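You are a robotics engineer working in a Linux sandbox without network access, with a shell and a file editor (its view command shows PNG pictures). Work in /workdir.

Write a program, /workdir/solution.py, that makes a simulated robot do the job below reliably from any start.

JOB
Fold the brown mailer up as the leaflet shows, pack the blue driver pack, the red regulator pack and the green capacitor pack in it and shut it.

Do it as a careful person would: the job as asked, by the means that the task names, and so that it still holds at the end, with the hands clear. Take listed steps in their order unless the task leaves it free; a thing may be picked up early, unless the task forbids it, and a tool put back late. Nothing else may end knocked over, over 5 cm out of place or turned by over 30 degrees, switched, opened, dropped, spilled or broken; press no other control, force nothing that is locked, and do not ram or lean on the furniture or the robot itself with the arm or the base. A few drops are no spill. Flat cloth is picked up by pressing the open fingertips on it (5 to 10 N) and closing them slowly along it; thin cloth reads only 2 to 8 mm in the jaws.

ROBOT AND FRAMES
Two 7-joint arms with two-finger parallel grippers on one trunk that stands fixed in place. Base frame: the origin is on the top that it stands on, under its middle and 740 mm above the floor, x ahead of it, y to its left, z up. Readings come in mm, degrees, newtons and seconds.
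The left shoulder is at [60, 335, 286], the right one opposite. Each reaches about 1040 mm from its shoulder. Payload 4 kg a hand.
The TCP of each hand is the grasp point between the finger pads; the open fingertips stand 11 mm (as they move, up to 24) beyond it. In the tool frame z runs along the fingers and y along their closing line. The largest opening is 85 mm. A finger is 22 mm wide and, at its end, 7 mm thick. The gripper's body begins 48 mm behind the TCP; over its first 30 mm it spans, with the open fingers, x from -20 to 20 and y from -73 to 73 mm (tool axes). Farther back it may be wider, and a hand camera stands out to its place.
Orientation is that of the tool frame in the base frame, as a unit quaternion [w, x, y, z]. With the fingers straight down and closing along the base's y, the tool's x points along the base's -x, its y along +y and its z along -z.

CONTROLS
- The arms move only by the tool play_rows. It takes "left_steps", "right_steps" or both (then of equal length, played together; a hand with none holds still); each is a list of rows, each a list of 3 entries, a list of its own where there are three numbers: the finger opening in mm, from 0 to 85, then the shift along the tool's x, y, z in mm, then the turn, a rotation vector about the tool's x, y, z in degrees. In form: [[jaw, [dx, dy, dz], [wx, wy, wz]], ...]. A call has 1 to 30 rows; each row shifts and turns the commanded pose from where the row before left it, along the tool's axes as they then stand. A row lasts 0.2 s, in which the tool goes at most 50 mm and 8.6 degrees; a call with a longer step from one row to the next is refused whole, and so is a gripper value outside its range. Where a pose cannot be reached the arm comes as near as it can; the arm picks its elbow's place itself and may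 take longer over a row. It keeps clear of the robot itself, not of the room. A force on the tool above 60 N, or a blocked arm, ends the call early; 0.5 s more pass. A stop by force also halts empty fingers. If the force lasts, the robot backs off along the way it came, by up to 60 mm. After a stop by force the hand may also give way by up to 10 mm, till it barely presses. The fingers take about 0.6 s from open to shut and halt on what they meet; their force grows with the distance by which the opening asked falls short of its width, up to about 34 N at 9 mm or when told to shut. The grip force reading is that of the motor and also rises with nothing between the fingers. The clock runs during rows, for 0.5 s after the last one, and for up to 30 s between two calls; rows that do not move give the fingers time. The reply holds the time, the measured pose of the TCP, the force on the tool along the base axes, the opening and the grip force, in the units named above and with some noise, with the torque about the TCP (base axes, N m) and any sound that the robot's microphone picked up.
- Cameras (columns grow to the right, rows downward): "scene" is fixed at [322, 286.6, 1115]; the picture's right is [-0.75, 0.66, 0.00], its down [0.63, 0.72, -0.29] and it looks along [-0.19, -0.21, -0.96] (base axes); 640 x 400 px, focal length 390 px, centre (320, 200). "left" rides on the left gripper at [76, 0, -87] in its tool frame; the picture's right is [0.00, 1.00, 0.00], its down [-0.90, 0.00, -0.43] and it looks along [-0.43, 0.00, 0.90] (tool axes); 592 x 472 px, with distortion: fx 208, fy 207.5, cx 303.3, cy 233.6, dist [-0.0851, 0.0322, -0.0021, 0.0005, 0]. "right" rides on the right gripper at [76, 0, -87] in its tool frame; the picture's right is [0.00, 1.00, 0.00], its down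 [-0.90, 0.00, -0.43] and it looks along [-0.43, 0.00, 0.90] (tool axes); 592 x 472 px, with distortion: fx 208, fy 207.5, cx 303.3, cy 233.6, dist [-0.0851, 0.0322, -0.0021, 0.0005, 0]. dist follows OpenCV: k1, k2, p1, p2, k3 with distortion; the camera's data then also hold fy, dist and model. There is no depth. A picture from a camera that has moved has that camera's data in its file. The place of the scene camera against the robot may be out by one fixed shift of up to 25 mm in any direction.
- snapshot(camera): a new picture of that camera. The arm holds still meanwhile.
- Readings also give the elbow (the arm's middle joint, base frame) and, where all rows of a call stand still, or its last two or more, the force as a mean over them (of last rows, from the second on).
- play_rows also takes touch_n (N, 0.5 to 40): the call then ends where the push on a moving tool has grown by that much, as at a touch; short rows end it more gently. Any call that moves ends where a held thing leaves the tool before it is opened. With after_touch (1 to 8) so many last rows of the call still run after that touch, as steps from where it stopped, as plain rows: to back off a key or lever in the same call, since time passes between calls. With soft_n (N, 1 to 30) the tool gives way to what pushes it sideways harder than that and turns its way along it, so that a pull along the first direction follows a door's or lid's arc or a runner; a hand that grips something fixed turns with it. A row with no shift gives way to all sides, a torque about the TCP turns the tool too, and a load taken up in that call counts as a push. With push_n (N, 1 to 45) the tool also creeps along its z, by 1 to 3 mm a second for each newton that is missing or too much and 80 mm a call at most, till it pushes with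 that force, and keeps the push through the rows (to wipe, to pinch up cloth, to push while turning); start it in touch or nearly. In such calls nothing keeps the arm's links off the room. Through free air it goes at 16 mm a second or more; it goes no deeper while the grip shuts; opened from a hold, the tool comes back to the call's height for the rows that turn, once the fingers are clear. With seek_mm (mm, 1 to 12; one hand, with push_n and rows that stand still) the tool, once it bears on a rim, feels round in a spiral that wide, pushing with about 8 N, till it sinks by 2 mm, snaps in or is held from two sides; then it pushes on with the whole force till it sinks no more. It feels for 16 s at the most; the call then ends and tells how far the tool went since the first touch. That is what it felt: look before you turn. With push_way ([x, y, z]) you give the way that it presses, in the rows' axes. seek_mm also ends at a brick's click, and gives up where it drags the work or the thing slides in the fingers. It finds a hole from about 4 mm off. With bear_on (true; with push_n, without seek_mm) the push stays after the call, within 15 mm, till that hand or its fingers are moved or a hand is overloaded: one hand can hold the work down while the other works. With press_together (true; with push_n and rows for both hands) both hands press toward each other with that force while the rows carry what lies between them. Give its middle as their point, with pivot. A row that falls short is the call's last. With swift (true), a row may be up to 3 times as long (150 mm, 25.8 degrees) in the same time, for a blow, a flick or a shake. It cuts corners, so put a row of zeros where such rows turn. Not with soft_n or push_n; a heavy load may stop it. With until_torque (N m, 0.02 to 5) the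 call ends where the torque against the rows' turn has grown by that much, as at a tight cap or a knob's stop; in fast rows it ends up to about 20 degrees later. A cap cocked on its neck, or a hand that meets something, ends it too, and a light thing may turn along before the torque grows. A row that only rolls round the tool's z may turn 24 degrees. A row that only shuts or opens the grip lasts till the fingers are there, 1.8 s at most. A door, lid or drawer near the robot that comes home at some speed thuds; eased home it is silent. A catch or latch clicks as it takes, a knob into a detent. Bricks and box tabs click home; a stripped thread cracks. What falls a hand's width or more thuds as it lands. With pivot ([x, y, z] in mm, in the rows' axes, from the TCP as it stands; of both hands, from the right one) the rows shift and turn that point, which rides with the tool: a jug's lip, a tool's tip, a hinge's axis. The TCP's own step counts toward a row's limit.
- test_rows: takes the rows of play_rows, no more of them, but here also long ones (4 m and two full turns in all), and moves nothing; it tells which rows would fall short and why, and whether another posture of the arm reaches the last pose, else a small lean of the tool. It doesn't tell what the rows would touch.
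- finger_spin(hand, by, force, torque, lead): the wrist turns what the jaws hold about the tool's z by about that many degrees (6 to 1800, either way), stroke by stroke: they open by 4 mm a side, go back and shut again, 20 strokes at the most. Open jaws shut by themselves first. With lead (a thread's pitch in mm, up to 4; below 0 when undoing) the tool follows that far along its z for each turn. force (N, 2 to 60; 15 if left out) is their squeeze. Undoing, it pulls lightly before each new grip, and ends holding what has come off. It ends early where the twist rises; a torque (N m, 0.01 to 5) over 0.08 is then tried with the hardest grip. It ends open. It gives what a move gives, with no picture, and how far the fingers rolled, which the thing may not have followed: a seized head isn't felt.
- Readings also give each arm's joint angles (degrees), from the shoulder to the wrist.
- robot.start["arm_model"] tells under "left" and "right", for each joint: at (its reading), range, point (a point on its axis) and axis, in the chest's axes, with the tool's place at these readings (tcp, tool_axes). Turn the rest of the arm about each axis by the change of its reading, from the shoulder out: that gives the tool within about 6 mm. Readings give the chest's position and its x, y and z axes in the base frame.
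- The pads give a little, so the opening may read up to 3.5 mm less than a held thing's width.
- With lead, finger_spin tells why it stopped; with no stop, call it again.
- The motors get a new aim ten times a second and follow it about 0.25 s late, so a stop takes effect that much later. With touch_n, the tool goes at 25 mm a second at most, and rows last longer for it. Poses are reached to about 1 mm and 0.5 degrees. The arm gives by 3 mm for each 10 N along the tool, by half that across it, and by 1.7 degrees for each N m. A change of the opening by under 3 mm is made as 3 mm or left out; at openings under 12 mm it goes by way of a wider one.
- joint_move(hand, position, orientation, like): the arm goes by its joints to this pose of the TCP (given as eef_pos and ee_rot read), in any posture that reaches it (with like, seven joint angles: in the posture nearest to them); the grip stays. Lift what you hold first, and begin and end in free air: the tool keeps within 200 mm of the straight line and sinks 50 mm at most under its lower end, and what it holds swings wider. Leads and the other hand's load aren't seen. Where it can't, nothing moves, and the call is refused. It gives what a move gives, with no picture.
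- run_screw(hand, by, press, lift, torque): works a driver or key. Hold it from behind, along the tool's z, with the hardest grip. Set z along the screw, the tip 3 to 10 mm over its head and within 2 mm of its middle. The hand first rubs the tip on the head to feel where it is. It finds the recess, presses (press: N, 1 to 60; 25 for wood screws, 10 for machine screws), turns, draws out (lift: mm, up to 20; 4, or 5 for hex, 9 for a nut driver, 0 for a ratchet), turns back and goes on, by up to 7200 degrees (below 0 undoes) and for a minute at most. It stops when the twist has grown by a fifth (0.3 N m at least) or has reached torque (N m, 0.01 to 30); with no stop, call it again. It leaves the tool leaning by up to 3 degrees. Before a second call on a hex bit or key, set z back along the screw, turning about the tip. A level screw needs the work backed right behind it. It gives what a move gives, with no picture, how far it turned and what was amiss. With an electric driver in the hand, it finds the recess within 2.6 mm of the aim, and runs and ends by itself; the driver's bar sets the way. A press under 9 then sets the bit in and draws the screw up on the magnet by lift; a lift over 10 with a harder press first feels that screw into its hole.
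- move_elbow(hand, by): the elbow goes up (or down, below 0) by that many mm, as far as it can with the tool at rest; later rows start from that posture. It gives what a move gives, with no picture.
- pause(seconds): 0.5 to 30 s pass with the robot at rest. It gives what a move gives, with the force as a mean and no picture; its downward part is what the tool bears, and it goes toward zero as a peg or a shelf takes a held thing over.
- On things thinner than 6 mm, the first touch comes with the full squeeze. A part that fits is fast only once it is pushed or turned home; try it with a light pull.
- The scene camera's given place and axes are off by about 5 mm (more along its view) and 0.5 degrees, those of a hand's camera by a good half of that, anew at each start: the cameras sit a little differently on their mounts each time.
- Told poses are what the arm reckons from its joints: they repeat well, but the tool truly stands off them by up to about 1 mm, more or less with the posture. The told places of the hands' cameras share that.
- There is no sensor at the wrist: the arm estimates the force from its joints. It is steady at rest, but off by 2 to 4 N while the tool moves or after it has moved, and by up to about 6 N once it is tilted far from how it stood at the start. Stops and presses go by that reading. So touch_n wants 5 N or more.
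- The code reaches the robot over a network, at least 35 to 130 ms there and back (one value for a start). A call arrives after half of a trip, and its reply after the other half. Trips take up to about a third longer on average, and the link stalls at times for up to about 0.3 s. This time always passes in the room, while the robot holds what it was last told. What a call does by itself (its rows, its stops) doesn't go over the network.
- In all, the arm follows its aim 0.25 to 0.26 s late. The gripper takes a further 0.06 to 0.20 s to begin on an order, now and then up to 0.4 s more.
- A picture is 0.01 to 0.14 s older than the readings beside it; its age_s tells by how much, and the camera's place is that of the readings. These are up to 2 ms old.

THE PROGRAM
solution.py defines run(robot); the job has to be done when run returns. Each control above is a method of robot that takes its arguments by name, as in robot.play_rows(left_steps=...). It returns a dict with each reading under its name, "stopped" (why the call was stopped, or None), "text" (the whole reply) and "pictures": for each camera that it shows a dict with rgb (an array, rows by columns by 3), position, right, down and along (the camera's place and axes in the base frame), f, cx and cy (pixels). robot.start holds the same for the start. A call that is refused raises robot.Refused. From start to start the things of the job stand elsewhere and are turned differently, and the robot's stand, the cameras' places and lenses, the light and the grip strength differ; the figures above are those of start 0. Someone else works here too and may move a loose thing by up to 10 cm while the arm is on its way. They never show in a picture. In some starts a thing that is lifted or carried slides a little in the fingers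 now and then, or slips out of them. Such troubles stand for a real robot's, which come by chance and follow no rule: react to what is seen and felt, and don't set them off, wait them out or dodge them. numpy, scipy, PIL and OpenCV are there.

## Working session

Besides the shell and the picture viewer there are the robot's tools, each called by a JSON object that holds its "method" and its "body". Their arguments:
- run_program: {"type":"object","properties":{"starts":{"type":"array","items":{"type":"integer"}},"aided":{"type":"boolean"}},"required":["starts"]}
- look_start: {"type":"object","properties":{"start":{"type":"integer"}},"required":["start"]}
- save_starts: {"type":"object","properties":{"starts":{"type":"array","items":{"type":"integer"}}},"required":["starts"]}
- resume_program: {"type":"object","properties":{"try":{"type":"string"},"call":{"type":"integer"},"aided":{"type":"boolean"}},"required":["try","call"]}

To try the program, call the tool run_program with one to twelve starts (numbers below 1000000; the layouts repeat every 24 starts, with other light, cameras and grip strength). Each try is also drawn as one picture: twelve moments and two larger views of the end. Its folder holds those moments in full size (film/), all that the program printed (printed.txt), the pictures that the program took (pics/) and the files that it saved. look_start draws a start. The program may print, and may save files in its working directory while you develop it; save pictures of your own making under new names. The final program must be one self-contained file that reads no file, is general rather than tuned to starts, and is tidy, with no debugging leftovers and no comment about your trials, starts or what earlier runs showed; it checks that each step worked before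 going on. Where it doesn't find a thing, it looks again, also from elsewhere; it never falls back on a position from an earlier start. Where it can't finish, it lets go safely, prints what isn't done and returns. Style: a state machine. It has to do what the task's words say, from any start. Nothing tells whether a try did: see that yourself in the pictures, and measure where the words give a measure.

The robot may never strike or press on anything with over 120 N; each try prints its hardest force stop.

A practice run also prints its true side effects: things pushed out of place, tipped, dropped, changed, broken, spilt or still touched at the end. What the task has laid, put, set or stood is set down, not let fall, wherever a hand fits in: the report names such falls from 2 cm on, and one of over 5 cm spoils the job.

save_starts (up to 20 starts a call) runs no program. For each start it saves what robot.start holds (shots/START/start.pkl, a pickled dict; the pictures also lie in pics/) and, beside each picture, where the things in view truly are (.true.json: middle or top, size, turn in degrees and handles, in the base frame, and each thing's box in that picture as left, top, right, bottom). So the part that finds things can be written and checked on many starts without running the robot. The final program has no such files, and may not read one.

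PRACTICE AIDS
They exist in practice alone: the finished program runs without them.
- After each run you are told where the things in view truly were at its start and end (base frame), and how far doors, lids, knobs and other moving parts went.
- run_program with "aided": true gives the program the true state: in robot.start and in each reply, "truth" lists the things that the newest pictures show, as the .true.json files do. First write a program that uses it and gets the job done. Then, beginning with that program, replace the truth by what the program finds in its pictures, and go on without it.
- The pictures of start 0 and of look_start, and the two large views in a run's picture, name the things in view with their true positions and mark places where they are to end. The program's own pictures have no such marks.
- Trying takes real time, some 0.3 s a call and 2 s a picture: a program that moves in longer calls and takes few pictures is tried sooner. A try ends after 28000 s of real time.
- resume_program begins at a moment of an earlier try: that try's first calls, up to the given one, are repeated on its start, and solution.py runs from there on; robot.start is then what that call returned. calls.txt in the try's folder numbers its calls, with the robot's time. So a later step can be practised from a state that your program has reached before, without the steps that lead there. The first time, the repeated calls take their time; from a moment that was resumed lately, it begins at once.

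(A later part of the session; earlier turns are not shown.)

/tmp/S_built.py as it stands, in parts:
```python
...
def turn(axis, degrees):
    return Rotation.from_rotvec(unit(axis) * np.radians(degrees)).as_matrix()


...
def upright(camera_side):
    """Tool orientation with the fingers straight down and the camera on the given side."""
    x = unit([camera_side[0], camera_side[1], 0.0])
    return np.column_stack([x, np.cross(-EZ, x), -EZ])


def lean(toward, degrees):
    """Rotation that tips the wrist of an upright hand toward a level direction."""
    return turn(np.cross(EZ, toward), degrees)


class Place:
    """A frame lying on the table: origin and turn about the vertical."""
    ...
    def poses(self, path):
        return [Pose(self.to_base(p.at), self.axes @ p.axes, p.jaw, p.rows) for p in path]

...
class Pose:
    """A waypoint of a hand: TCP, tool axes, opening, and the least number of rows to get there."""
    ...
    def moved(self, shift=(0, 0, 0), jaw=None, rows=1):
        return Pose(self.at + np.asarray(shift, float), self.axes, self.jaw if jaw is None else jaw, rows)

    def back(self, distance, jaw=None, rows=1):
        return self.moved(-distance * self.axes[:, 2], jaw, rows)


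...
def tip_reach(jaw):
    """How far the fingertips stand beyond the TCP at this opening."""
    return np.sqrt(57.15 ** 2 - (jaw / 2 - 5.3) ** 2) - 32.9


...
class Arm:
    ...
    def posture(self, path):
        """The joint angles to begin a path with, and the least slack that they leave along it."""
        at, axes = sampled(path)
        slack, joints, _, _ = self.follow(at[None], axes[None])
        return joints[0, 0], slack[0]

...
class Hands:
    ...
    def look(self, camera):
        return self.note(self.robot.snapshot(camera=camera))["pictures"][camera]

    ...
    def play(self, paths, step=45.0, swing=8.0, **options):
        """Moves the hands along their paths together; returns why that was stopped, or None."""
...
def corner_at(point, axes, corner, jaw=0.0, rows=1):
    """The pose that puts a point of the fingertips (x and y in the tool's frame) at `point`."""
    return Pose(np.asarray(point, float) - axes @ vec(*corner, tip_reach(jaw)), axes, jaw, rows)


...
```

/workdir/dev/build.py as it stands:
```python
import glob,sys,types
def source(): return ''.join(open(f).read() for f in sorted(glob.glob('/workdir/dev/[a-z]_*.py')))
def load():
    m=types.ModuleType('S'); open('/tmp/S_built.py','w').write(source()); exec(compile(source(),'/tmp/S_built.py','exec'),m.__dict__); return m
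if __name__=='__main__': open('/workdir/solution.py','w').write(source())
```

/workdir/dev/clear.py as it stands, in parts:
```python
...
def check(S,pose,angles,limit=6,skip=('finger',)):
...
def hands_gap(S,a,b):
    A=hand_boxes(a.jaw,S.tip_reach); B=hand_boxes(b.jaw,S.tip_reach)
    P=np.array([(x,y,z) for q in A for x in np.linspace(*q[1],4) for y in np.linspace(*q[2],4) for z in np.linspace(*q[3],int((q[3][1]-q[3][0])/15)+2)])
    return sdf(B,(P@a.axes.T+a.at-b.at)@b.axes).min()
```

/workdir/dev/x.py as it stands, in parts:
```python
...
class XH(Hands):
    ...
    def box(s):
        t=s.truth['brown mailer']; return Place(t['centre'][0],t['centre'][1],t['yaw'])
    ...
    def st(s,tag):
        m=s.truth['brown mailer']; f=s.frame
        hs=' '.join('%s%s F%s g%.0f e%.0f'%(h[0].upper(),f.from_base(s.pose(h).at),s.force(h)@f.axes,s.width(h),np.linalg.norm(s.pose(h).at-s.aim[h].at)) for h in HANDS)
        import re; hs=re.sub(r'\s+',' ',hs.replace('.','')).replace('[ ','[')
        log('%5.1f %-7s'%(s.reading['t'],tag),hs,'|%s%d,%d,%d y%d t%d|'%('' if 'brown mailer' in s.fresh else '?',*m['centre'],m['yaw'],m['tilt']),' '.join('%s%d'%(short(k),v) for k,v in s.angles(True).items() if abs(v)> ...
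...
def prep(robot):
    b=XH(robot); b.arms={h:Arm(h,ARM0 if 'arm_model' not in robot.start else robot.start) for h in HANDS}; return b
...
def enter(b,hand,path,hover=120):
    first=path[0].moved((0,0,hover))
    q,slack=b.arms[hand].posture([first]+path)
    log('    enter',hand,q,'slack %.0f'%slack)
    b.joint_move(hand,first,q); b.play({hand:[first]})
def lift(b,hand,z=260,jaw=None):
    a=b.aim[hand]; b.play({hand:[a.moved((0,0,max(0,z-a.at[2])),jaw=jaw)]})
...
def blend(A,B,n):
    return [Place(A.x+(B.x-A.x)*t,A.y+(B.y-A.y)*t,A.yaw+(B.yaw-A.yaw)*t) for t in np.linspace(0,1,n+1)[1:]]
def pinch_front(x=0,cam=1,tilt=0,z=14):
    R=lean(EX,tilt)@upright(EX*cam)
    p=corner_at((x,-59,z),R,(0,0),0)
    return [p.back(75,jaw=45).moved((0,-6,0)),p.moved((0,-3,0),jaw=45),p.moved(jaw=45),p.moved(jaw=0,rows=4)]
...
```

```bash
cd /workdir; cat dev/d_bot.py dev/f_ops.py dev/x.py dev/clear.py; cat solution.py
```

```text
# ---------------------------------------------------------------- moving the hands

class Trouble(Exception):
    """A step went otherwise than planned."""


class Hands:
    """Both arms: keeps the readings and the pose that each hand was last sent to."""

    def __init__(self, robot):
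        self.robot = robot
        self.reading = dict(robot.start)
        self.aim = {hand: self.pose(hand) for hand in HANDS}

    def pose(self, hand):
        w, x, y, z = self.reading[hand + "_ee_rot"]
        return Pose(self.reading[hand + "_eef_pos"], Rotation.from_quat([x, y, z, w]).as_matrix(),
                    np.clip(self.width(hand), 0, 85))

    def width(self, hand):
        return self.reading[hand + "_grip_width"]

    def force(self, hand):
        return np.array(self.reading[hand + "_wrist_force"], float)

    def note(self, reply):
        self.reading.update(reply)
        return reply

    def wait(self, seconds):
        self.note(self.robot.pause(seconds=seconds))

    def look(self, camera):
        return self.note(self.robot.snapshot(camera=camera))["pictures"][camera]

    def resync(self, hand):
        self.aim[hand] = self.pose(hand).moved(jaw=self.aim[hand].jaw)

    def rows(self, hand, poses):
        rows, last = [], self.aim[hand]
        for pose in poses:
            spin = Rotation.from_matrix(last.axes.T @ pose.axes).as_rotvec()
            rows.append([pose.jaw, (last.axes.T @ (pose.at - last.at)).tolist(), np.degrees(spin).tolist()])
            last = pose
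        return rows

    def play(self, paths, step=45.0, swing=8.0, **options):
        """Moves the hands along their paths together; returns why that was stopped, or None."""
        poses = {hand: spread(self.aim[hand], path, step, swing) for hand, path in paths.items()}
        count = max(len(p) for p in poses.values())
        poses = {hand: p + p[-1:] * (count - len(p)) for hand, p in poses.items()}
        for first in range(0, count, 30):
            part = {hand: p[first:first + 30] for hand, p in poses.items()}
            steps = {hand + "_steps": self.rows(hand, p) for hand, p in part.items()}
            stopped = self.note(self.robot.play_rows(**steps, **options))["stopped"]
            for hand, p in part.items():
                self.aim[hand] = p[-1]
                if stopped:
                    self.resync(hand)
            if stopped:
                return stopped
        return None

    def joint_move(self, hand, pose, like=None):
        x, y, z, w = Rotation.from_matrix(pose.axes).as_quat().tolist()
        options = {} if like is None else {"like": [float(a) for a in like]}
        self.note(self.robot.joint_move(hand=hand, position=pose.at.tolist(), orientation=[w, x, y, z], **options))
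        self.resync(hand)


# ---------------------------------------------------------------- hand paths, in the mailer's frame

def corner_at(point, axes, corner, jaw=0.0, rows=1):
    """The pose that puts a point of the fingertips (x and y in the tool's frame) at `point`."""
    return Pose(np.asarray(point, float) - axes @ vec(*corner, tip_reach(jaw)), axes, jaw, rows)


class Crease:
    """A crease lying on the table, with the fingertip poses for raising the panel beyond it."""

    def __init__(self, point, out):
        self.point, self.out = vec(*point, 0), vec(*out, 0)

    def tip(self, far, high, tilt, rows=1):
        """Shut fingers leaning outward, their leading edge so far out from the crease and so high."""
        axes = lean(self.out, tilt) @ upright(self.out)
        return corner_at(self.point + far * self.out + high * EZ, axes, (-FINGER_HALF_WIDTH, 0), rows=rows)

    def behind(self, radius, angle, tilt, rows=1):
        """The leading edge on the outer face of the panel when that stands at `angle`."""
        return self.tip(radius * cos(angle) + CARD / 2 * sin(angle),
                        CARD / 2 + radius * sin(angle) - CARD / 2 * cos(angle), tilt, rows)

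    def catch_edge(self, length, floor=-0.5):
        """Comes down beside the panel's free edge and presses against it."""
        return [self.tip(length + 10, 40, 0), self.tip(length + 10, 8, 0),
                self.tip(length + 10, floor, 0, 2), self.tip(length - 4, floor, 0, 3)]

    def lift_edge(self, length, height, tilt):
        """Lifts the caught edge by friction, then leans back so that it rides up the fingers."""
        far = [np.sqrt(length ** 2 - z ** 2) - 4 for z in (height / 2, height)]
        return [self.tip(far[0], height / 2, 0, 2), self.tip(far[1], height, 0, 2),
                self.tip(far[1] - 2, height + 2, tilt)]


def press_path(point, axes, jaw=0.0, depth=6.0):
    """Comes down on the flat card and bears on it."""
    return [tip_at(vec(*point, z), axes, jaw, toward=(-EZ,), rows=rows)
            for z, rows in ((60, 1), (10, 1), (CARD - depth, 3))]


def pushing(angles, name, x, y, axes, top=None, rows=1):
    """Shut fingers against the outer face of a panel, the middle of their tips level with the panel's
    point (x, y). `top` is the y of a free edge that the fingers cross."""
    frame, shift = panel_frames(angles)[name]
    corners = tip_corners(axes, 0.0) @ frame
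    middle = corners.mean(0)
    corners = corners - middle
    if top is not None:
        shaft = -axes[:, 2] @ frame
        corners = np.vstack([corners, corners + np.outer((top - y - corners[:, 1]) / shaft[1], shaft)])
    return Pose(frame @ (vec(x, y, -corners[:, 2].max()) - middle) + shift, axes, 0.0, rows)


def ear_sweep(angles, wall, side, axes, steps):
    """Fingertip poses that swing an ear round its crease, through (angle, height on the ear) steps."""
    way = 1 if wall == "back" else -1
    name = (wall + " ear", side)
    return [pushing({**angles, name: angle}, name, side * (EAR_CREASE + 38), way * (HALF_WIDTH + high), axes,
                    top=way * (HALF_WIDTH + 62)) for angle, high in steps]
# experiment helpers (dev only)
import sys; sys.path.insert(0,'/workdir/dev')
import build; S=build.load(); globals().update({k:v for k,v in S.__dict__.items() if not k.startswith('__')})
np.set_printoptions(precision=0,suppress=True,linewidth=200)
LOG=None
def log(*a):
    global LOG
    if LOG is None: LOG=open('log.txt','w')
    print(*a,file=LOG); LOG.flush()
TN={'front wall':'front','back wall':'back','lid':'lid','tuck flap':'flap'}
for w,s in(('left',-1),('right',1)):
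    for a,b in(('front ear','front ear'),('back ear','back ear'),('outer wall','outer'),('wall top','top'),('inner wall','inner'),('lid wing','wing')): TN[w+' '+a]=(b,s)
def short(k): return {'front':'F','back':'B','lid':'L','flap':'T'}[k] if isinstance(k,str) else ''.join(w[0] for w in k[0].split())+'+-'[k[1]<0]
class XH(Hands):
    def __init__(s,robot):
        s.truth={}; s.fresh=set(); super().__init__(robot); s.note(robot.start); s.frame=Place(0,0,0)
    def note(s,rep):
        s.fresh=set()
        for t in rep.get('truth',[]) or []:
            if isinstance(t,dict): s.truth[t['name']]=t; s.fresh.add(t['name'])
        txt=rep.get('text','')
        for l in txt.split('\n'):
            if any(w in l for w in('sound','heard','short','click')): log('   >>',l[:200])
        if rep.get('stopped'): log('   stopped:',rep['stopped'][:150])
        return super().note(rep)
    def box(s):
        t=s.truth['brown mailer']; return Place(t['centre'][0],t['centre'][1],t['yaw'])
    def angles(s,fresh=False):
        return {v:s.truth['brown mailer '+k]['now'] for k,v in TN.items() if 'brown mailer '+k in (s.fresh if fresh else s.truth)}
    def st(s,tag):
        m=s.truth['brown mailer']; f=s.frame
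        hs=' '.join('%s%s F%s g%.0f e%.0f'%(h[0].upper(),f.from_base(s.pose(h).at),s.force(h)@f.axes,s.width(h),np.linalg.norm(s.pose(h).at-s.aim[h].at)) for h in HANDS)
        import re; hs=re.sub(r'\s+',' ',hs.replace('.','')).replace('[ ','[')
        log('%5.1f %-7s'%(s.reading['t'],tag),hs,'|%s%d,%d,%d y%d t%d|'%('' if 'brown mailer' in s.fresh else '?',*m['centre'],m['yaw'],m['tilt']),' '.join('%s%d'%(short(k),v) for k,v in s.angles(True).items() if abs(v)>0.6))
    def joints(s): log('    joints',*[np.array(s.reading[h+'_joint angles']) for h in HANDS])
def prep(robot):
    b=XH(robot); b.arms={h:Arm(h,ARM0 if 'arm_model' not in robot.start else robot.start) for h in HANDS}; return b
import pickle; ARM0=pickle.load(open('/workdir/shots/17/start.pkl','rb'))
def enter(b,hand,path,hover=120):
    first=path[0].moved((0,0,hover))
    q,slack=b.arms[hand].posture([first]+path)
    log('    enter',hand,q,'slack %.0f'%slack)
    b.joint_move(hand,first,q); b.play({hand:[first]})
def lift(b,hand,z=260,jaw=None):
    a=b.aim[hand]; b.play({hand:[a.moved((0,0,max(0,z-a.at[2])),jaw=jaw)]})
def park(b,hand):
    lift(b,hand)
    p=Pose(vec(430,400*SIDE[hand],300),upright(EX),b.aim[hand].jaw); q,_=b.arms[hand].posture([p]); b.joint_move(hand,p,q)
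def blend(A,B,n):
    return [Place(A.x+(B.x-A.x)*t,A.y+(B.y-A.y)*t,A.yaw+(B.yaw-A.yaw)*t) for t in np.linspace(0,1,n+1)[1:]]
def pinch_front(x=0,cam=1,tilt=0,z=14):
    R=lean(EX,tilt)@upright(EX*cam)
    p=corner_at((x,-59,z),R,(0,0),0)
    return [p.back(75,jaw=45).moved((0,-6,0)),p.moved((0,-3,0),jaw=45),p.moved(jaw=45),p.moved(jaw=0,rows=4)]
def drag(b,hand,A,B,g):
    b.play({hand:[P.poses([g])[0] for P in blend(A,B,12)]},step=25,swing=7)
def rate(arms,places,hand,path):
    at,axes=sampled(path); R=np.array([p.axes for p in places]); o=np.array([p.origin for p in places])
    at=np.einsum('mij,nj->mni',R,at)+o[:,None]; axes=np.einsum('mij,njk->mnik',R,axes)
    s,q,e,w=arms[hand].follow(at,axes); return s,arms[hand].balls(at,axes,e,w)
def do_ear(b,B,hand,wall,side,ang,first=False):
    out=EX*side
    if wall=='back':
        steps=((0,36,40,5),(30,32,40,8),(60,28,38,10),(90,22,35,12),(120,20,30,14),(140,20,27,15),(157,20,25,15))
    else:
        steps=((0,38,15,5),(30,38,15,3),(60,38,15,0),(90,38,15,0),(120,38,15,0),(140,38,15,0),(155,38,15,0))
    path=[ear_sweep(ang,wall,side,lean(out,o)@lean(-EY,f)@upright(out),((e,h),))[0] for e,h,o,f in steps]
    p0=path[0].moved((0,14 if wall=='back' else -14,0))
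    pre=[p0.back(70),p0]
    if first: enter(b,hand,B.poses(pre+path),hover=60)
    else: b.play({hand:B.poses([pre[0].moved((0,0,50))])})
    b.play({hand:B.poses(pre)}); b.st(wall+' in')
    for k in(0,3,5): b.play({hand:B.poses(path[k:{0:3,3:5,5:7}[k]])},step=20); b.st('e%d'%k)
    b.wait(4); b.st('held')
    b.play({hand:B.poses(path[5:2:-1]+[path[3].moved(15*out),path[3].moved(15*out).back(70)])}); b.st('out')
# offline clearance checks (dev only)
import numpy as np, cv2
def hand_boxes(jaw, tip_reach):
    r=tip_reach(jaw); j=jaw/2
    B=[('finger',(-11,11),(j,j+7.5),(r-37.5,r)),('finger',(-11,11),(-j-7.5,-j),(r-37.5,r))]
    wide=65+13*jaw/85; hw=65-35*jaw/85
    for h0 in np.arange(37.5-r,92,6):
        w=min(wide,j+14+(wide-j-14)*(h0+3-(37.5-r))/max(8,hw-(37.5-r)))
        x=13.5 if h0<25 else 19.5
        lo=0 if h0>=45 else max(0,j*(1-(h0-(37.5-r))/60))
        B+=[('link',(-x,x),(lo,w),(-h0-6,-h0)),('link',(-x,x),(-w,-lo),(-h0-6,-h0))]
    B+=[('body',(-37,37),(-40,40),(-150,-92)),('wrist',(-44,44),(-44,44),(-340,-150)),('box',(-56,-37),(-21,21),(-125,-80)),
        ('camera',(37,103),(-25,25),(-125,-85)),('module',(37,92),(-45,45),(-192,-125))]
    return B
def sdf(B,P):
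    lo=np.array([[b[1][0],b[2][0],b[3][0]] for b in B]); hi=np.array([[b[1][1],b[2][1],b[3][1]] for b in B])
    q=np.maximum(lo[None]-P[:,None],P[:,None]-hi[None])
    return np.linalg.norm(np.maximum(q,0),axis=2)+np.minimum(q.max(2),0)
_pts={}
def panel_points(S):
    if not _pts:
        for n,(_,_,_,o) in S.PANELS.items():
            o=np.array(o,np.float32); lo,hi=o.min(0),o.max(0)
            g=[(x,y) for x in np.arange(lo[0],hi[0],5) for y in np.arange(lo[1],hi[1],5) if cv2.pointPolygonTest(o,(float(x),float(y)),False)>0]
            for a,b in zip(o,np.roll(o,-1,0)):
                g+=list(np.linspace(a,b,int(np.linalg.norm(a-b)/3)+2))
            _pts[n]=np.c_[np.array(g),np.full(len(g),1.5)]
    return _pts
def corners(B):
    return np.array([(x,y,z) for b in B for x in b[1] for y in b[2] for z in b[3]]),[b[0] for b in B for _ in range(8)]
def check(S,pose,angles,limit=6,skip=('finger',)):
    B=[b for b in hand_boxes(pose.jaw,S.tip_reach)]
    F=S.panel_frames(angles); out=[]
    for n,P in panel_points(S).items():
        Q=(P@F[n][0].T+F[n][1]-pose.at)@pose.axes
        Q=Q[(np.abs(Q[:,1])<110)&(Q[:,2]<50)&(np.abs(Q[:,0])<130)]
        if not len(Q): continue
        d=sdf(B,Q).min(0)-1.5
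        best={}
        for b,v in zip(B,d): best[b[0]]=min(best.get(b[0],99),v)
        out+=['%s/%s %.0f'%(k,n if isinstance(n,str) else n[0]+'%+d'%n[1],v) for k,v in best.items() if v<limit]
    C,names=corners(B); z=(C@pose.axes.T+pose.at)[:,2]
    for k in set(names):
        v=min(zz for zz,nn in zip(z,names) if nn==k)
        if v<limit and k not in skip: out.append('%s/TABLE %.0f'%(k,v))
    return out
def hands_gap(S,a,b):
    A=hand_boxes(a.jaw,S.tip_reach); B=hand_boxes(b.jaw,S.tip_reach)
    P=np.array([(x,y,z) for q in A for x in np.linspace(*q[1],4) for y in np.linspace(*q[2],4) for z in np.linspace(*q[3],int((q[3][1]-q[3][0])/15)+2)])
    return sdf(B,(P@a.axes.T+a.at-b.at)@b.axes).min()
import sys; sys.path.insert(0,'/workdir/dev')
from x import *
def run(robot):
    b=prep(robot); b.look('scene'); A=b.frame=b.box()
    for h in HANDS: b.aim[h]=b.aim[h].moved(jaw=0)
    b.play({'left':[b.aim['left'].back(90)],'right':[b.aim['right'].back(130)]})
    b.play({'left':[Pose(vec(500,330,130),b.aim['left'].axes,0),Pose(vec(500,330,260),upright(EX),0)]})
    g=pinch_front(-60,1,-20); B=Place(255,100,30)
    b.play({'right':[Pose(vec(200,-30,200),b.aim['right'].axes,0)]})
    enter(b,'right',A.poses(g)+[P.poses(g[-1:])[0] for P in blend(A,B,4)],hover=60)
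    b.play({'right':A.poses(g)}); b.st('pinch')
    drag(b,'right',A,B,g[-1]); b.frame=B; b.look('scene'); b.st('dragged'); b.joints()
    B=b.frame=b.box(); ang=b.angles()
    do_ear(b,B,'left','back',1,ang,True); b.look('left')
    do_ear(b,B,'left','front',1,ang); b.look('left'); b.look('scene'); b.st('end')
```

```bash
cd /workdir; ls runs/021*/ runs/021*/pics runs/021*/film; cat runs/021*/log.txt; tail -5 runs/021*/calls.txt; ls start0/pics; ls tmp | head -50
```

```text
runs/021_start17/:
calls.txt
film
film.png
log.txt
pics
printed.txt
solution.py

runs/021_start17/film:
00_112s.png
01_119s.png
02_125s.png
03_142s.png
04_144s.png
05_144s.png
06_164s.png
07_174s.png
08_179s.png
09_205s.png
10_207s.png
11_208s.png

runs/021_start17/pics:
089_scene.json
089_scene.png
090_scene.json
090_scene.png
101_scene.json
101_scene.png
111_left.json
111_left.png
120_left.json
120_left.png
121_scene.json
121_scene.png
    enter right [  82.   30.   -0.   97.   16.   67. -141.] slack 22
167.8 pinch   L[-110 356 260] F[-1 -2 0] g0 e1 R[-68 -60 36] F[0 0 0] g3 e1 |298,17,2 y-50 t0| F89 B68 L-12 fe--1 fe+-1
178.8 dragged L[328 76 260] F[-2 1 0] g0 e1 R[-69 -59 36] F[-0 -1 1] g3 e1 |254,100,2 y30 t0| F89 B64 L-12 fe--1 fe+-1
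    joints [-23.  24. -33.  90.  14.  70. -12.] [ 102.   38.   37.  135.   79.   -8. -125.]
    enter left [ -4.  40.   0.  94. -12.  85. -19.] slack 32
183.4 back in L[148 112 41] F[-1 0 3] g0 e1 R[-68 -60 36] F[0 -1 1] g3 e1 |254,100,2 y30 t0| F89 B64 fe--1
185.0 e0      L[141 44 56] F[-1 0 2] g0 e0 R[-68 -60 36] F[-1 -1 1] g3 e1 |255,99,4 y30 t2| F91 fe--1 fe+-1 be+44
186.8 e3      L[97 28 57] F[-1 -0 0] g0 e1 R[-67 -59 37] F[0 -0 2] g3 e0 |254,101,2 y31 t0| F89 B70 fe--1 fe+-1 be+119
187.8 e5      L[74 42 51] F[-1 -0 3] g0 e1 R[-67 -59 37] F[1 1 2] g3 e1 |254,101,2 y31 t0| F89 B63 L-12 fe--1 fe+-1 be+151
192.4 held    L[73 41 51] F[-2 -0 2] g0 e1 R[-67 -59 36] F[0 -1 1] g3 e0 |254,101,2 y30 t0| F89 B57 L-12 fe--1 fe+-1 be+149
194.2 out     L[175 16 114] F[-1 -1 3] g0 e1 R[-68 -59 36] F[1 0 1] g3 e0 |254,100,2 y30 t0| F89 fe--1 fe+-1 be+85
197.0 front in L[139 -83 62] F[-4 1 2] g0 e1 R[-68 -59 36] F[1 0 1] g3 e1 |254,100,2 y30 t0| F89 B60 fe--1 fe+-1 be+85
198.4 e0      L[134 -33 63] F[-0 2 1] g0 e1 R[-68 -59 37] F[-1 3 1] g3 e1 |252,101,2 y31 t0| F89 B61 fe--1 fe+53 be+85
199.6 e3      L[95 -18 64] F[1 -0 -0] g0 e1 R[-67 -60 37] F[0 1 1] g3 e0 |254,100,2 y30 t0| F89 B62 fe--1 fe+119 be+85
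200.6 e5      L[72 -30 63] F[0 2 1] g0 e1 R[-67 -60 36] F[1 1 0] g3 e0 |254,100,2 y30 t0| F89 B62 fe--1 fe+157 be+85
205.2 held    L[72 -30 63] F[0 3 1] g0 e1 R[-67 -60 36] F[1 0 0] g3 e0 |255,100,2 y30 t0| F89 B62 fe--1 fe+156 be+85
207.2 out     L[147 -20 130] F[1 1 0] g0 e1 R[-67 -59 37] F[1 0 2] g3 e0 |254,100,2 y30 t0| F89 B63 fe--1 fe+90 be+85
207.2 end     L[147 -20 130] F[1 1 0] g0 e1 R[-67 -59 37] F[1 0 2] g3 e0 |254,100,2 y30 t0| F89 B63 fe--1 fe+90 be+85
87 200.6 s play_rows
88 205.2 s pause
89 207.2 s play_rows
90 207.3 s snapshot
91 207.4 s snapshot
000_left.json
000_left.png
000_right.json
000_right.png
000_scene.json
000_scene.png
a.png
b.png
leaf.png
m0.png
m1.png
m2.png
m3.png
```

View /workdir/start0/pics/000_scene.png

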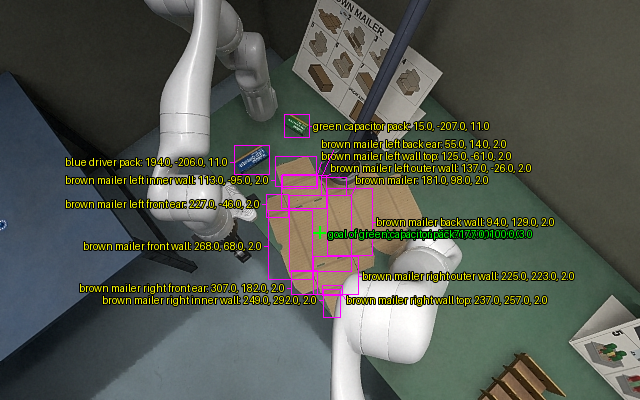

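View /workdir/runs/021_start17/film.png

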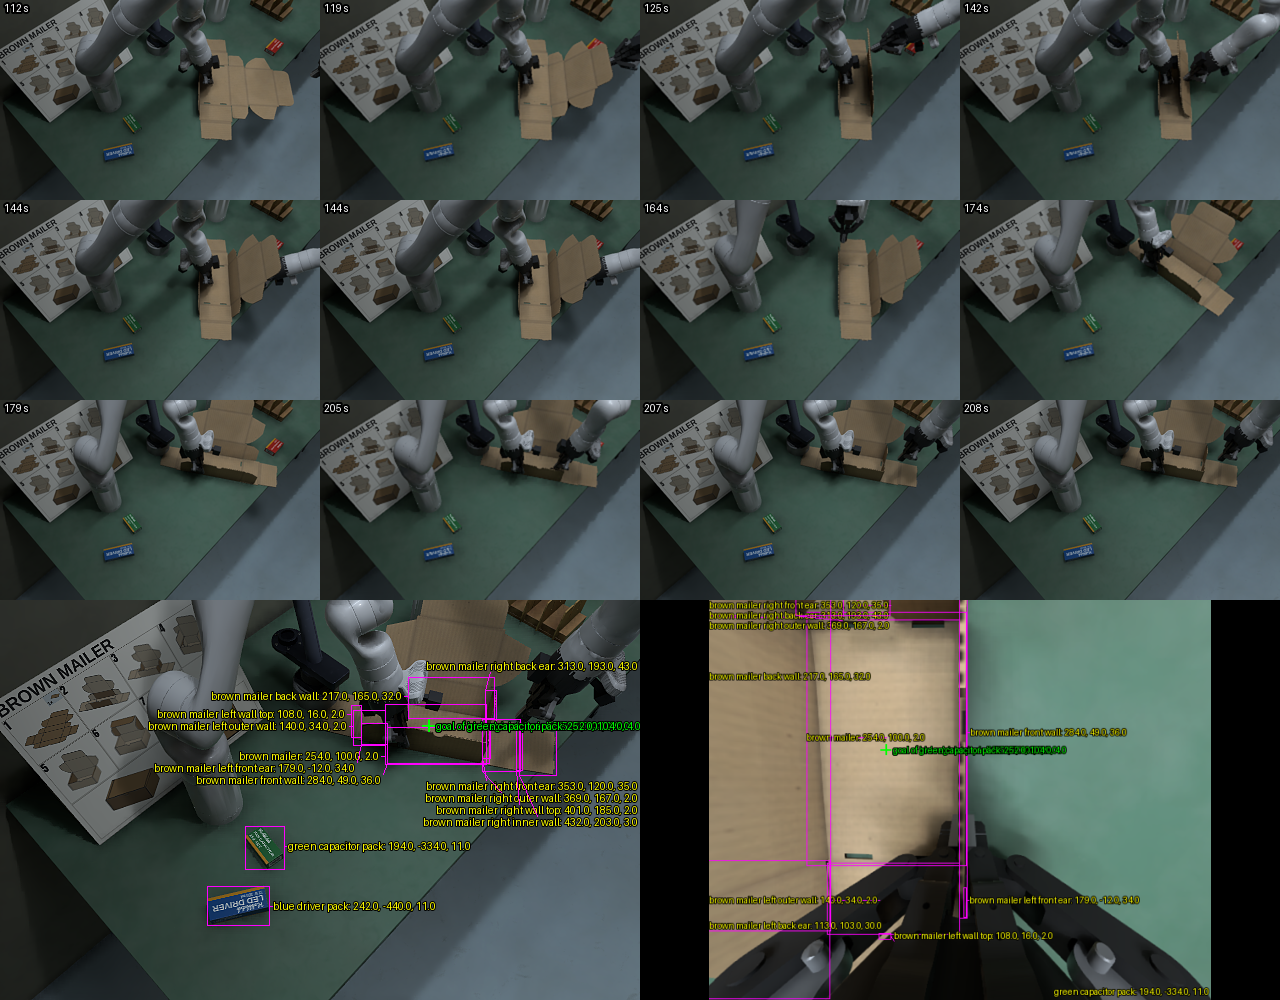

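View /workdir/tmp/leaf.png

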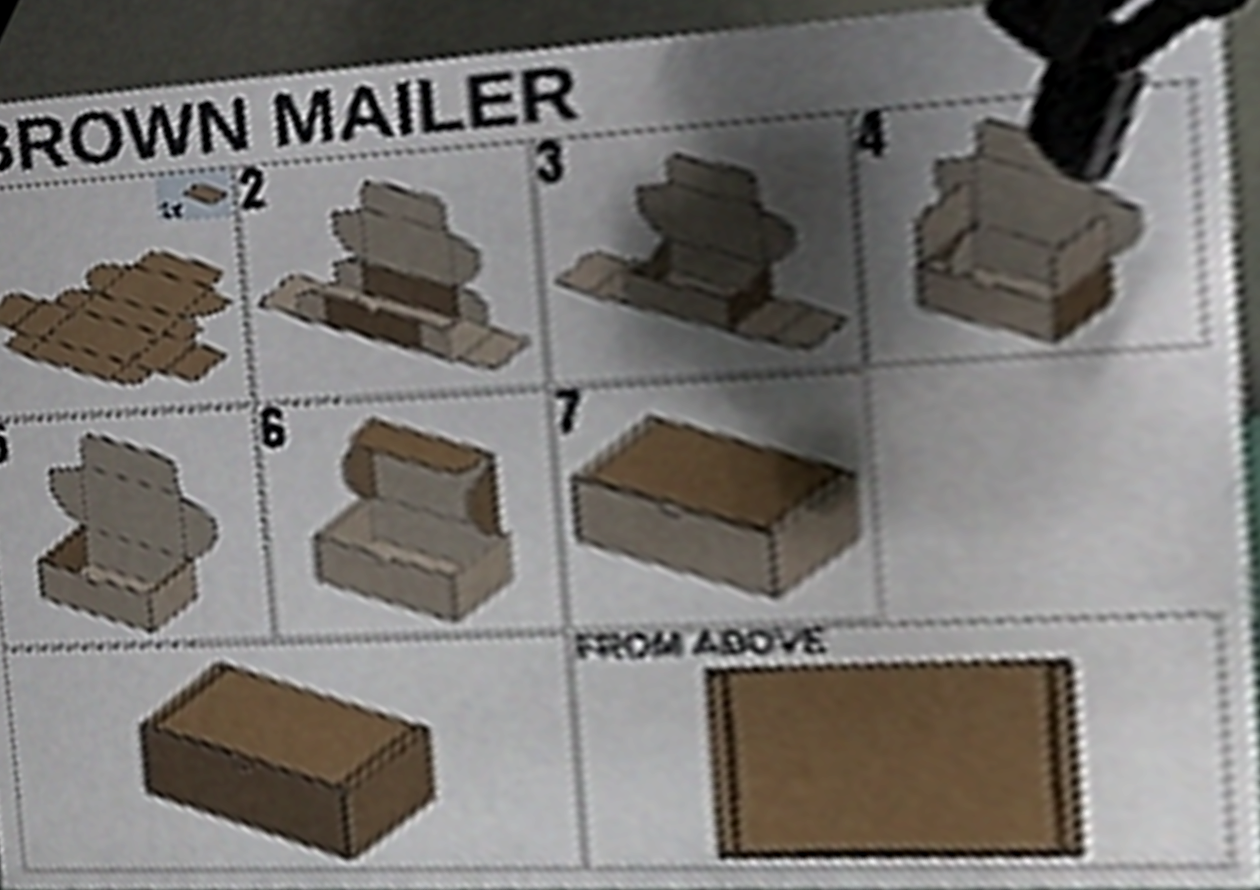

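```bash
cd /workdir; cat >> dev/x.py <<'EOF'
def tilted(p,side,deg):
    R=turn(EY,-side*deg); c=vec(-side*98,0,0)
    return Pose(c+R@(p.at-c),R@p.axes,p.jaw)
def roll_pose(side,X,z,tilt,jaw,y=-8,back=True,rows=1):
    """inner finger's tip corner (back or pad side) at X,z"""
    R=lean(EX*side,tilt)@upright(-EY); sy=-np.sign(R[:,1]@EX*side)
    return corner_at((side*X,y,z),R,(0,sy*(jaw/2+(7.5 if back else 0))),jaw,rows)
def outer_tip(p,side):
    sy=np.sign(p.axes[:,1]@EX*side); return p.at+p.axes@vec(0,sy*p.jaw/2,tip_reach(p.jaw))
def side_paths(s):
    enter_=[roll_pose(s,265,60,40,0),roll_pose(s,262,10,40,0),roll_pose(s,222,10,40,0)]
    up=[roll_pose(s,98+r*cos(a),1.5+r*sin(a),t,j) for a,r,t,j in((12,122,40,0),(25,120,40,0),(40,119,40,0),(55,118,38,30),(70,117,34,60),(85,116,30,60),(100,114,28,60))]
    over=[roll_pose(s,93-r*sin(a),68+r*cos(a),t,j) for a,r,t,j in((40,50,28,60),(60,50,28,60),(80,50,25,58),(100,50,20,52))]
    down=[roll_pose(s,X,z,t,j,back=False) for X,z,t,j in((54,45,14,48),(58,33,8,44),(68,26,3,33),(80,24,0,20),(89.5,22,0,10))]
    return enter_,up,over,down
EOF
cat > tmp/t.py <<'EOF'
import sys; sys.path.insert(0,'/workdir/dev')
from x import *
import clear
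B=Place(254,100,30); arms={h:Arm(h,ARM0) for h in HANDS}
ang={'front':89,'back':88,'lid':-12,('front ear',1):90,('back ear',1):90}
g=pinch_front(-60,1,-20)[-1]
E,U,O,D=side_paths(1)
print(arms['left'].posture(B.poses(E+U+O+D)))
As=[(0,0,0)]*3+[(10,3,3),(18,8,8),(30,10,10),(45,10,10),(60,10,10),(75,10,10),(90,12,12),(90,28,15),(90,45,15),(90,65,15),(90,85,18),(90,90,32),(90,90,47),(90,90,63),(90,90,78),(90,90,90)]
for p,a in zip(E+U+O+D,As):
    an={**ang,('outer',1):a[0],('top',1):a[1],('inner',1):a[2]}
    print(p.at,'outer tip',outer_tip(p,1)[[0,2]],'gap %.0f'%clear.hands_gap(S,p,g),clear.check(S,p,an,4))
EOF
python3 tmp/t.py
```

```text
(array([ -1.,  60.,   0.,  66., -18.,  90.,  67.]), np.float64(27.04141644761711))
[286.  -8.  74.] outer tip [271.  55.] gap 277 []
[283.  -8.  24.] outer tip [268.   5.] gap 277 []
[243.  -8.  24.] outer tip [228.   5.] gap 237 ['finger/inner+1 -1']
[239.  -8.  40.] outer tip [223.  22.] gap 230 ['finger/inner+1 -4']
[228.  -8.  66.] outer tip [213.  47.] gap 219 ['finger/inner+1 -5']
[210.  -8.  92.] outer tip [195.  73.] gap 203 ['finger/inner+1 -5']
[198.  -8. 103.] outer tip [195.  75.] gap 175 ['finger/inner+1 -4']
[180.  -8. 106.] outer tip [194.  74.] gap 142 ['finger/inner+1 -3']
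[150.  -8. 114.] outer tip [167.  83.] gap 110 ['finger/inner+1 -4']
[120.  -8. 113.] outer tip [138.  82.] gap 78 ['finger/inner+1 -1']
[103.  -8. 105.] outer tip [120.  75.] gap 60 ['finger/inner+1 -4']
[92. -8. 92.] outer tip [109.  61.] gap 45 ['finger/inner+1 -4']
[85. -8. 79.] outer tip [103.  49.] gap 37 ['finger/inner+1 -4']
[82. -8. 67.] outer tip [100.  39.] gap 34 ['finger/front ear+1 3', 'finger/back ear+1 4', 'finger/outer+1 1', 'finger/inner+1 -2']
[82. -8. 60.] outer tip [101.  33.] gap 31 ['finger/outer+1 2', 'finger/inner+1 -1']
[83. -8. 51.] outer tip [102.  27.] gap 26 ['finger/outer+1 2', 'finger/inner+1 -0']
[86. -8. 48.] outer tip [101.  24.] gap 23 ['finger/outer+1 2', 'link/outer+1 2', 'link/top+1 2', 'finger/inner+1 1']
[90. -8. 48.] outer tip [100.  24.] gap 24 ['finger/front ear+1 4', 'link/front ear+1 4', 'finger/back ear+1 4', 'finger/outer+1 0', 'link/outer+1 -1', 'link/top+1 -0', 'finger/inner+1 0']
[94. -8. 46.] outer tip [100.  22.] gap 30 ['finger/front ear+1 3', 'link/front ear+1 3', 'finger/back ear+1 3', 'finger/outer+1 -0', 'link/outer+1 -1', 'link/top+1 -0', 'finger/inner+1 -0', 'link/inner+1 -0']
```

```bash
cd /workdir; cat > solution.py <<'EOF'
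import sys; sys.path.insert(0,'/workdir/dev')
from x import *
def run(robot):
    b=prep(robot); b.look('scene'); B=b.frame=b.box()
    for h in HANDS: b.aim[h]=b.aim[h].moved(jaw=0)
    g=pinch_front(-60,1,-20)[-1]
    E,U,O,D=side_paths(1)
    lift(b,'left',200)
    enter(b,'left',B.poses(E+U+O+D),hover=80); b.look('right')
    b.play({'right':B.poses([tilted(g,1,6)])},step=5,swing=2); b.st('tilt')
    b.play({'left':B.poses(E)},step=20); b.st('under')
    b.play({'right':B.poses([g.moved((0,0,-1))])},step=5,swing=2); b.st('down')
    for i,p in enumerate(U+O+D):
        b.play({'left':B.poses([p])},step=12); b.st('r%d'%i)
        if i in(3,6,10,13): b.look('right')
    b.play({'left':B.poses([D[-1].moved(jaw=0,rows=4)])}); b.st('pinch'); b.look('right'); b.look('scene'); b.st('end')
EOF
```

```text
(no output)
```

{"method": "resume_program", "body": {"try": "021_start17", "call": 91, "aided": true}}

```text
start 17: the program ran to its end; ended at 243 s after 31 calls; force stops 0; side effects: spares box front is still touched; spares box right side is still touched; spares box right inner is still touched; picture: runs/022_start17/film.png
truly, at the start (base frame, mm): brown mailer middle [248.0, -1.0, 2.0], turned 77.0 degrees; blue driver pack middle [242.0, -440.0, 11.0], turned -122.0 degrees; brown mailer inside top [244.0, 0.0, 3.0], turned 77.0 degrees; red regulator pack middle [369.0, 340.0, 11.0], turned -89.0 degrees; green capacitor pack middle [194.0, -334.0, 11.0], turned -9.0 degrees; brown mailer right front ear middle [365.0, 96.0, 2.0], turned to -0.0 degrees (shut 90.0, open 0.0); brown mailer left front ear middle [309.0, -140.0, 2.0], turned to -0.0 degrees (shut 90.0, open 0.0); brown mailer left inner wall middle [201.0,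 -201.0, 2.0], turned to 0.0 degrees (shut 90.0, open 0.0); brown mailer left wall top middle [209.0, -165.0, 2.0], turned to 0.0 degrees (shut 90.0, open 0.0); brown mailer front wall middle [338.0, -22.0, 2.0], turned to 0.0 degrees (shut 90.0, open 0.0); brown mailer left outer wall middle [218.0, -130.0, 2.0], turned to -0.0 degrees (shut 90.0, open 0.0); brown mailer right wall top middle [287.0, 163.0, 2.0], turned to 0.0 degrees (shut 90.0, open 0.0); brown mailer right outer wall middle [278.0, 127.0, 2.0], turned to -0.0 degrees (shut 90.0, open 0.0); brown mailer right inner wall middle [295.0, 199.0, 2.0], turned to 0.0 degrees (shut 90.0, open 0.0); brown mailer left back ear middle [131.0, -98.0, 2.0], turned to 0.0 degrees (shut 90.0, open 0.0)
truly, at the end (base frame, mm): brown mailer middle [257.0, 101.0, 2.0], turned 30.0 degrees; blue driver pack middle [242.0, -440.0, 11.0], turned -122.0 degrees; brown mailer inside top [255.0, 104.0, 3.0], turned 30.0 degrees; red regulator pack middle [369.0, 340.0, 11.0], turned -89.0 degrees; green capacitor pack middle [194.0, -334.0, 11.0], turned -9.0 degrees; brown mailer right inner wall middle [319.0, 137.0, 51.0], turned to 109.6 degrees (shut 90.0, open 0.0); brown mailer right wall top middle [341.0, 149.0, 72.0], turned to 25.7 degrees (shut 90.0, open 0.0); brown mailer right outer wall middle [342.0, 150.0, 35.0], turned to 89.9 degrees (shut 90.0, open 0.0); brown mailer right front ear middle [355.0, 119.0, 34.0], turned to 90.3 degrees (shut 90.0, open 0.0); brown mailer left front ear middle [181.0, -11.0, 34.0], turned to -1.0 degrees (shut 90.0, open 0.0); brown mailer right back ear middle [315.0, 191.0, 42.0], turned to 89.8 degrees (shut 90.0, open 0.0); brown mailer front wall middle [286.0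, 50.0, 35.0], turned to 89.8 degrees (shut 90.0, open 0.0); brown mailer left outer wall middle [142.0, 36.0, 2.0], turned to 0.4 degrees (shut 90.0, open 0.0); brown mailer back wall middle [220.0, 165.0, 32.0], turned to 64.1 degrees (shut 90.0, open 0.0); brown mailer left wall top middle [110.0, 17.0, 2.0], turned to 1.2 degrees (shut 90.0, open 0.0); brown mailer right lid wing middle [293.0, 264.0, 107.0], turned to 0.4 degrees (shut 90.0, open 0.0)
truly, parts that move: brown mailer right front ear turns from 90 (shut) to 0 (open) degrees: -0 at the start, -1.1 to 157.2 on the way, 90.3 at the end; brown mailer left front ear turns from 90 (shut) to 0 (open) degrees: -0 at the start, -1.1 to -0 on the way, -1 at the end; brown mailer left inner wall turns from 90 (shut) to 0 (open) degrees: 0 at the start, 0 to 0 on the way, 0 at the end; brown mailer left wall top turns from 90 (shut) to 0 (open) degrees: 0 at the start, 0 to 2.4 on the way, 1.2 at the end; brown mailer front wall turns from 90 (shut) to 0 (open) degrees: 0 at the start, 0 to 91.8 on the way, 89.8 at the end; brown mailer left outer wall turns from 90 (shut) to 0 (open) degrees: -0 at the start, -0 to 2.3 on the way, 0.4 at the end; brown mailer right wall top turns from 90 (shut) to 0 (open) degrees: 0 at the start, 0 to 56.8 on the way, 25.7 at the end; brown mailer right outer wall turns from 90 (shut) to 0 (open) degrees: -0 at the start, -0 to 90.4 on the way, 89.9 at the end
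```

```bash
cd /workdir; cat $(ls -d runs/*|tail -1)/log.txt
```

```text
    enter left [ -1.  54.   0.  64. -19.  98.  64.] slack 19
218.2 tilt    L[286 -8 153] F[-0 -1 1] g0 e1 R[-72 -59 41] F[-0 -1 5] g3 e2 |253,99,12 y30 t5| F89 B64 fe--1 o-2 t-2 fe+90 be+85
220.9 under   L[243 -8 23] F[0 -1 1] g0 e0 R[-71 -60 40] F[-1 -1 4] g3 e1 |253,99,11 y30 t4| F90 B64 fe--1 o-2 t-2 fe+90 be+85 o+1 t+0
223.0 down    L[243 -8 23] F[1 -0 1] g0 e1 R[-68 -59 36] F[-0 -1 1] g3 e1 |254,100,2 y30 t0| F89 B64 fe--1 t-1 fe+90 be+85 o+8 t+5 i+4
224.1 r0      L[238 -8 41] F[0 1 2] g0 e1 R[-68 -60 36] F[-2 0 -0] g3 e1 |253,100,2 y30 t0| F89 B64 fe--1 t-1 fe+90 be+85 o+12 t+7 i+7
225.4 r1      L[228 -8 66] F[-1 -1 1] g0 e0 R[-68 -59 36] F[0 -1 1] g3 e1 |253,100,2 y30 t0| F89 B64 fe--1 t-1 fe+90 be+85 o+22 t+9 i+8
226.6 r2      L[210 -8 91] F[0 -1 1] g0 e1 R[-68 -60 36] F[-0 -1 2] g3 e1 |253,100,2 y30 t0| F89 B64 fe--1 t-1 fe+90 be+85 o+36 t+8 i+7
227.7 r3      L[198 -8 102] F[0 -1 1] g30 e1 R[-69 -60 36] F[0 -1 1] g3 e1 |253,100,2 y30 t0| F89 B64 fe--1 t-1 fe+90 be+85 o+51 t+7 i+6
228.8 r4      L[180 -7 105] F[-0 1 3] g60 e1 R[-69 -60 36] F[-0 -1 1] g3 e1 |253,99,2 y30 t0| F89 B64 fe--1 t-1 fe+90 be+85 o+66 t+5 i+5
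230.0 r5      L[149 -7 114] F[-1 1 2] g60 e1 R[-69 -60 36] F[0 -2 4] g3 e1 |253,99,2 y30 t0| F89 B63 fe--1 t-1 fe+90 be+85 o+82 t+5 i+4
231.2 r6      L[120 -7 113] F[1 -1 0] g60 e1 R[-69 -60 36] F[-0 -2 4] g3 e1 |253,99,2 y30 t0| F89 B63 fe--1 t-1 fe+90 be+91 o+90 t+12 i+10
232.4 r7      L[103 -7 105] F[2 1 2] g60 e1 R[-69 -60 36] F[-1 -1 2] g3 e1 |253,99,2 y30 t0| F89 B63 fe--1 t-1 fe+90 be+92 o+90 t+28 i+13
233.4 r8      L[92 -7 92] F[1 1 4] g60 e1 R[-69 -60 36] F[-1 -0 1] g3 e1 |253,99,2 y30 t0| F90 B63 fe--1 t-1 fe+90 be+97 o+90 t+51 i+13
234.4 r9      L[85 -7 80] F[1 0 6] g58 e2 R[-69 -60 36] F[-0 -2 8] g3 e2 |253,99,2 y30 t0| F90 B63 fe--1 t-1 fe+91 be+98 o+90 t+56 i+30
235.7 r10     L[82 -7 68] F[-1 -1 3] g52 e1 R[-69 -60 36] F[-1 -2 6] g3 e1 |253,99,2 y30 t0| F90 B63 fe--1 t-1 fe+91 be+95 o+90 t+42 i+68
237.2 r11     L[83 -7 62] F[-1 0 9] g49 e2 R[-69 -60 36] F[-1 -1 3] g3 e1 |253,99,2 y30 t0| F89 B63 fe--1 t-1 fe+90 be+92 o+90 t+32 i+91
238.5 r12     L[81 -7 61] F[-2 3 24] g46 e9 R[-69 -60 36] F[-0 -1 3] g3 e1 |253,99,2 y30 t0| F89 B63 fe--1 t-1 fe+90 be+92 o+90 t+27 i+101
239.8 r13     L[81 -8 62] F[-10 7 36] g41 e14 R[-69 -60 36] F[-0 -1 3] g3 e1 |253,99,2 y30 t0| F89 B63 fe--1 t-1 fe+90 be+89 o+89 t+24 i+109
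240.8 r14     L[82 -8 61] F[-15 3 31] g40 e15 R[-67 -60 36] F[2 -1 4] g3 e2 |255,100,2 y30 t0| F89 B63 fe--1 t-1 fe+90 be+90 o+90 t+24 i+110
241.6 r15     L[84 -9 61] F[-21 3 39] g40 e18 R[-66 -59 36] F[4 -1 3] g3 e2 |256,101,2 y30 t0| F89 B64 fe--1 t-1 fe+90 be+89 o+89 t+25 i+109
243.1 pinch   L[84 -9 61] F[-21 3 38] g40 e18 R[-66 -59 36] F[5 -0 3] g3 e3 |256,101,2 y30 t0| F89 B64 fe--1 t-1 fe+90 be+89 o+89 t+25 i+109
243.1 end     L[84 -9 61] F[-21 3 38] g40 e18 R[-66 -59 36] F[5 -0 3] g3 e3 |257,101,2 y30 t0| F89 B64 fe--1 t-1 fe+90 be+89 o+89 t+25 i+109
```

```bash
cd /workdir
cat >> dev/x.py <<'EOF'
def about(p,axis,c,deg):
    R=turn(axis,deg); c=vec(*c); return Pose(c+R@(p.at-c),R@p.axes,p.jaw)
def pinch_ear(side,Bnow,fwd=20,out=0):
    """pinch the back ear at this end and stand the wall up"""
    R=lean(EX*side,out)@lean(-EY,fwd)@upright(-EY)
    g=corner_at((side*95,30,26),R,(0,0),0)
    at=lambda B: about(g,EX,(0,59,1.5),90-B)
    p=at(Bnow)
    return [p.back(70,jaw=40),p.moved(jaw=40),p.moved(jaw=0,rows=4)],[at(a) for a in np.linspace(Bnow,92,5)[1:]]
EOF
cat > tmp/t.py <<'EOF'
import sys; sys.path.insert(0,'/workdir/dev')
from x import *
import clear
A=Place(254,100,30); B=Place(255,-100,150); arms={h:Arm(h,ARM0) for h in HANDS}
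for h in HANDS:
  for x,cam,t in((60,-1,20),(60,1,20),(-60,1,-20),(-60,-1,-20),(0,1,0),(0,-1,0)):
    g=pinch_front(x,cam,t)
    print(h,x,cam,arms[h].posture(A.poses(g)+[P.poses(g[-1:])[0] for P in blend(A,B,8)]))
ang={'front':80,'back':63,'lid':-12,('front ear',1):90,('back ear',1):88}
for fwd in (20,28):
  a,u=pinch_ear(1,63,fwd)
  print(arms['left'].posture(B.poses(a+u)))
  for p,Bk in zip(a+u,(63,63,63,70,77,85,92)): print(p.at,clear.check(S,p,{**ang,'back':Bk},5))
E,U,O,D=side_paths(-1)
print(arms['right'].posture(B.poses(E+U+O+D)),[round(clear.hands_gap(S,p,u[-1])) for p in O+D])
EOF
python3 tmp/t.py
```

```text
left 60 -1 (array([ 42.,  36.,  25., 105., -35.,  61., 153.]), np.float64(1.8066133584881072))
left 60 1 (array([ 42.,  36.,  25., 105., -35.,  61., -27.]), np.float64(1.8066133584881072))
left -60 1 (array([116.,  39.,  50., 115., -13.,  43., -92.]), np.float64(-10.88314610495189))
left -60 -1 (array([ 82.,  29.,   0., 115.,  26.,  47.,  48.]), np.float64(43.886373337603146))
left 0 1 (array([ 91.,  35.,  56., 118., -39.,  48., -42.]), np.float64(-1.4650704124805998))
left 0 -1 (array([ 52.,  24.,   0., 118.,   0.,  38.,  98.]), np.float64(44.45376892931711))
right 60 -1 (array([ 35.,  57., -36.,  63.,  20.,  85., 144.]), np.float64(-25.587172098697806))
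right 60 1 (array([ 50.,  53.,  -0.,  63.,  -7.,  83., -18.]), np.float64(34.318002050421455))
right -60 1 (array([108.,  24.,  37., 135.,   0.,  12., -45.]), np.float64(1.75444141208186))
right -60 -1 (array([108.,  24.,  37., 135.,   0.,  12., 135.]), np.float64(1.75444141208186))
right 0 1 (array([ 59.,  31.,  -0., 104.,  -0.,  45., -29.]), np.float64(44.73944273864106))
right 0 -1 (array([  90.,   39.,   49.,  104.,  -37.,   53., -175.]), np.float64(-7.530952035752193))
(array([ 30.,  42.,   0., 137., -89.,  47.,  -2.]), np.float64(16.626406451445632))
[ 95. -47.  74.] []
[95.  4. 27.] ['finger/bottom 1', 'link/front 0', 'link/front ear+1 -2', 'finger/outer+1 1']
[95.  4. 27.] ['finger/bottom -1', 'link/front 0', 'finger/front ear+1 -2', 'link/front ear+1 -2', 'finger/back ear+1 -3', 'finger/outer+1 -1']
[95.  8. 33.] ['finger/bottom 5', 'finger/front ear+1 -1', 'link/front ear+1 -2', 'finger/back ear+1 -3', 'finger/outer+1 5']
[95. 12. 39.] ['link/front ear+1 -2', 'finger/back ear+1 -3', 'link/back ear+1 -2']
[95. 18. 45.] ['link/front ear+1 0', 'finger/back ear+1 -3', 'link/back ear+1 -3']
[95. 23. 50.] ['finger/back ear+1 -3', 'link/back ear+1 -2']
(array([ 23.,  50.,   0., 136., -88.,  55.,   7.]), np.float64(18.55685281471267))
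[ 95. -55.  64.] ['finger/front -3', 'link/front -1']
[95.  2. 24.] ['finger/bottom 0', 'link/front -4', 'link/front ear+1 -2', 'finger/outer+1 0', 'camera/TABLE -12']
[95.  2. 24.] ['finger/bottom -1', 'link/front -3', 'finger/front ear+1 -2', 'link/front ear+1 -2', 'finger/back ear+1 -3', 'finger/outer+1 -1', 'camera/TABLE -12']
[95.  6. 31.] ['finger/bottom 4', 'link/front 3', 'finger/front ear+1 -2', 'link/front ear+1 -2', 'finger/back ear+1 -3', 'finger/outer+1 4']
[95. 10. 37.] ['finger/front ear+1 1', 'link/front ear+1 -2', 'finger/back ear+1 -3', 'link/back ear+1 2']
[95. 15. 43.] ['link/front ear+1 -2', 'finger/back ear+1 -3', 'link/back ear+1 -3']
[95. 20. 49.] ['link/front ear+1 4', 'finger/back ear+1 -3', 'link/back ear+1 -1']
(array([ -1.,  60.,  -0.,  66., -18.,  90.,  67.]), np.float64(26.885361191341588)) [89, 75, 65, 58, 53, 48, 48, 52, 58]
```

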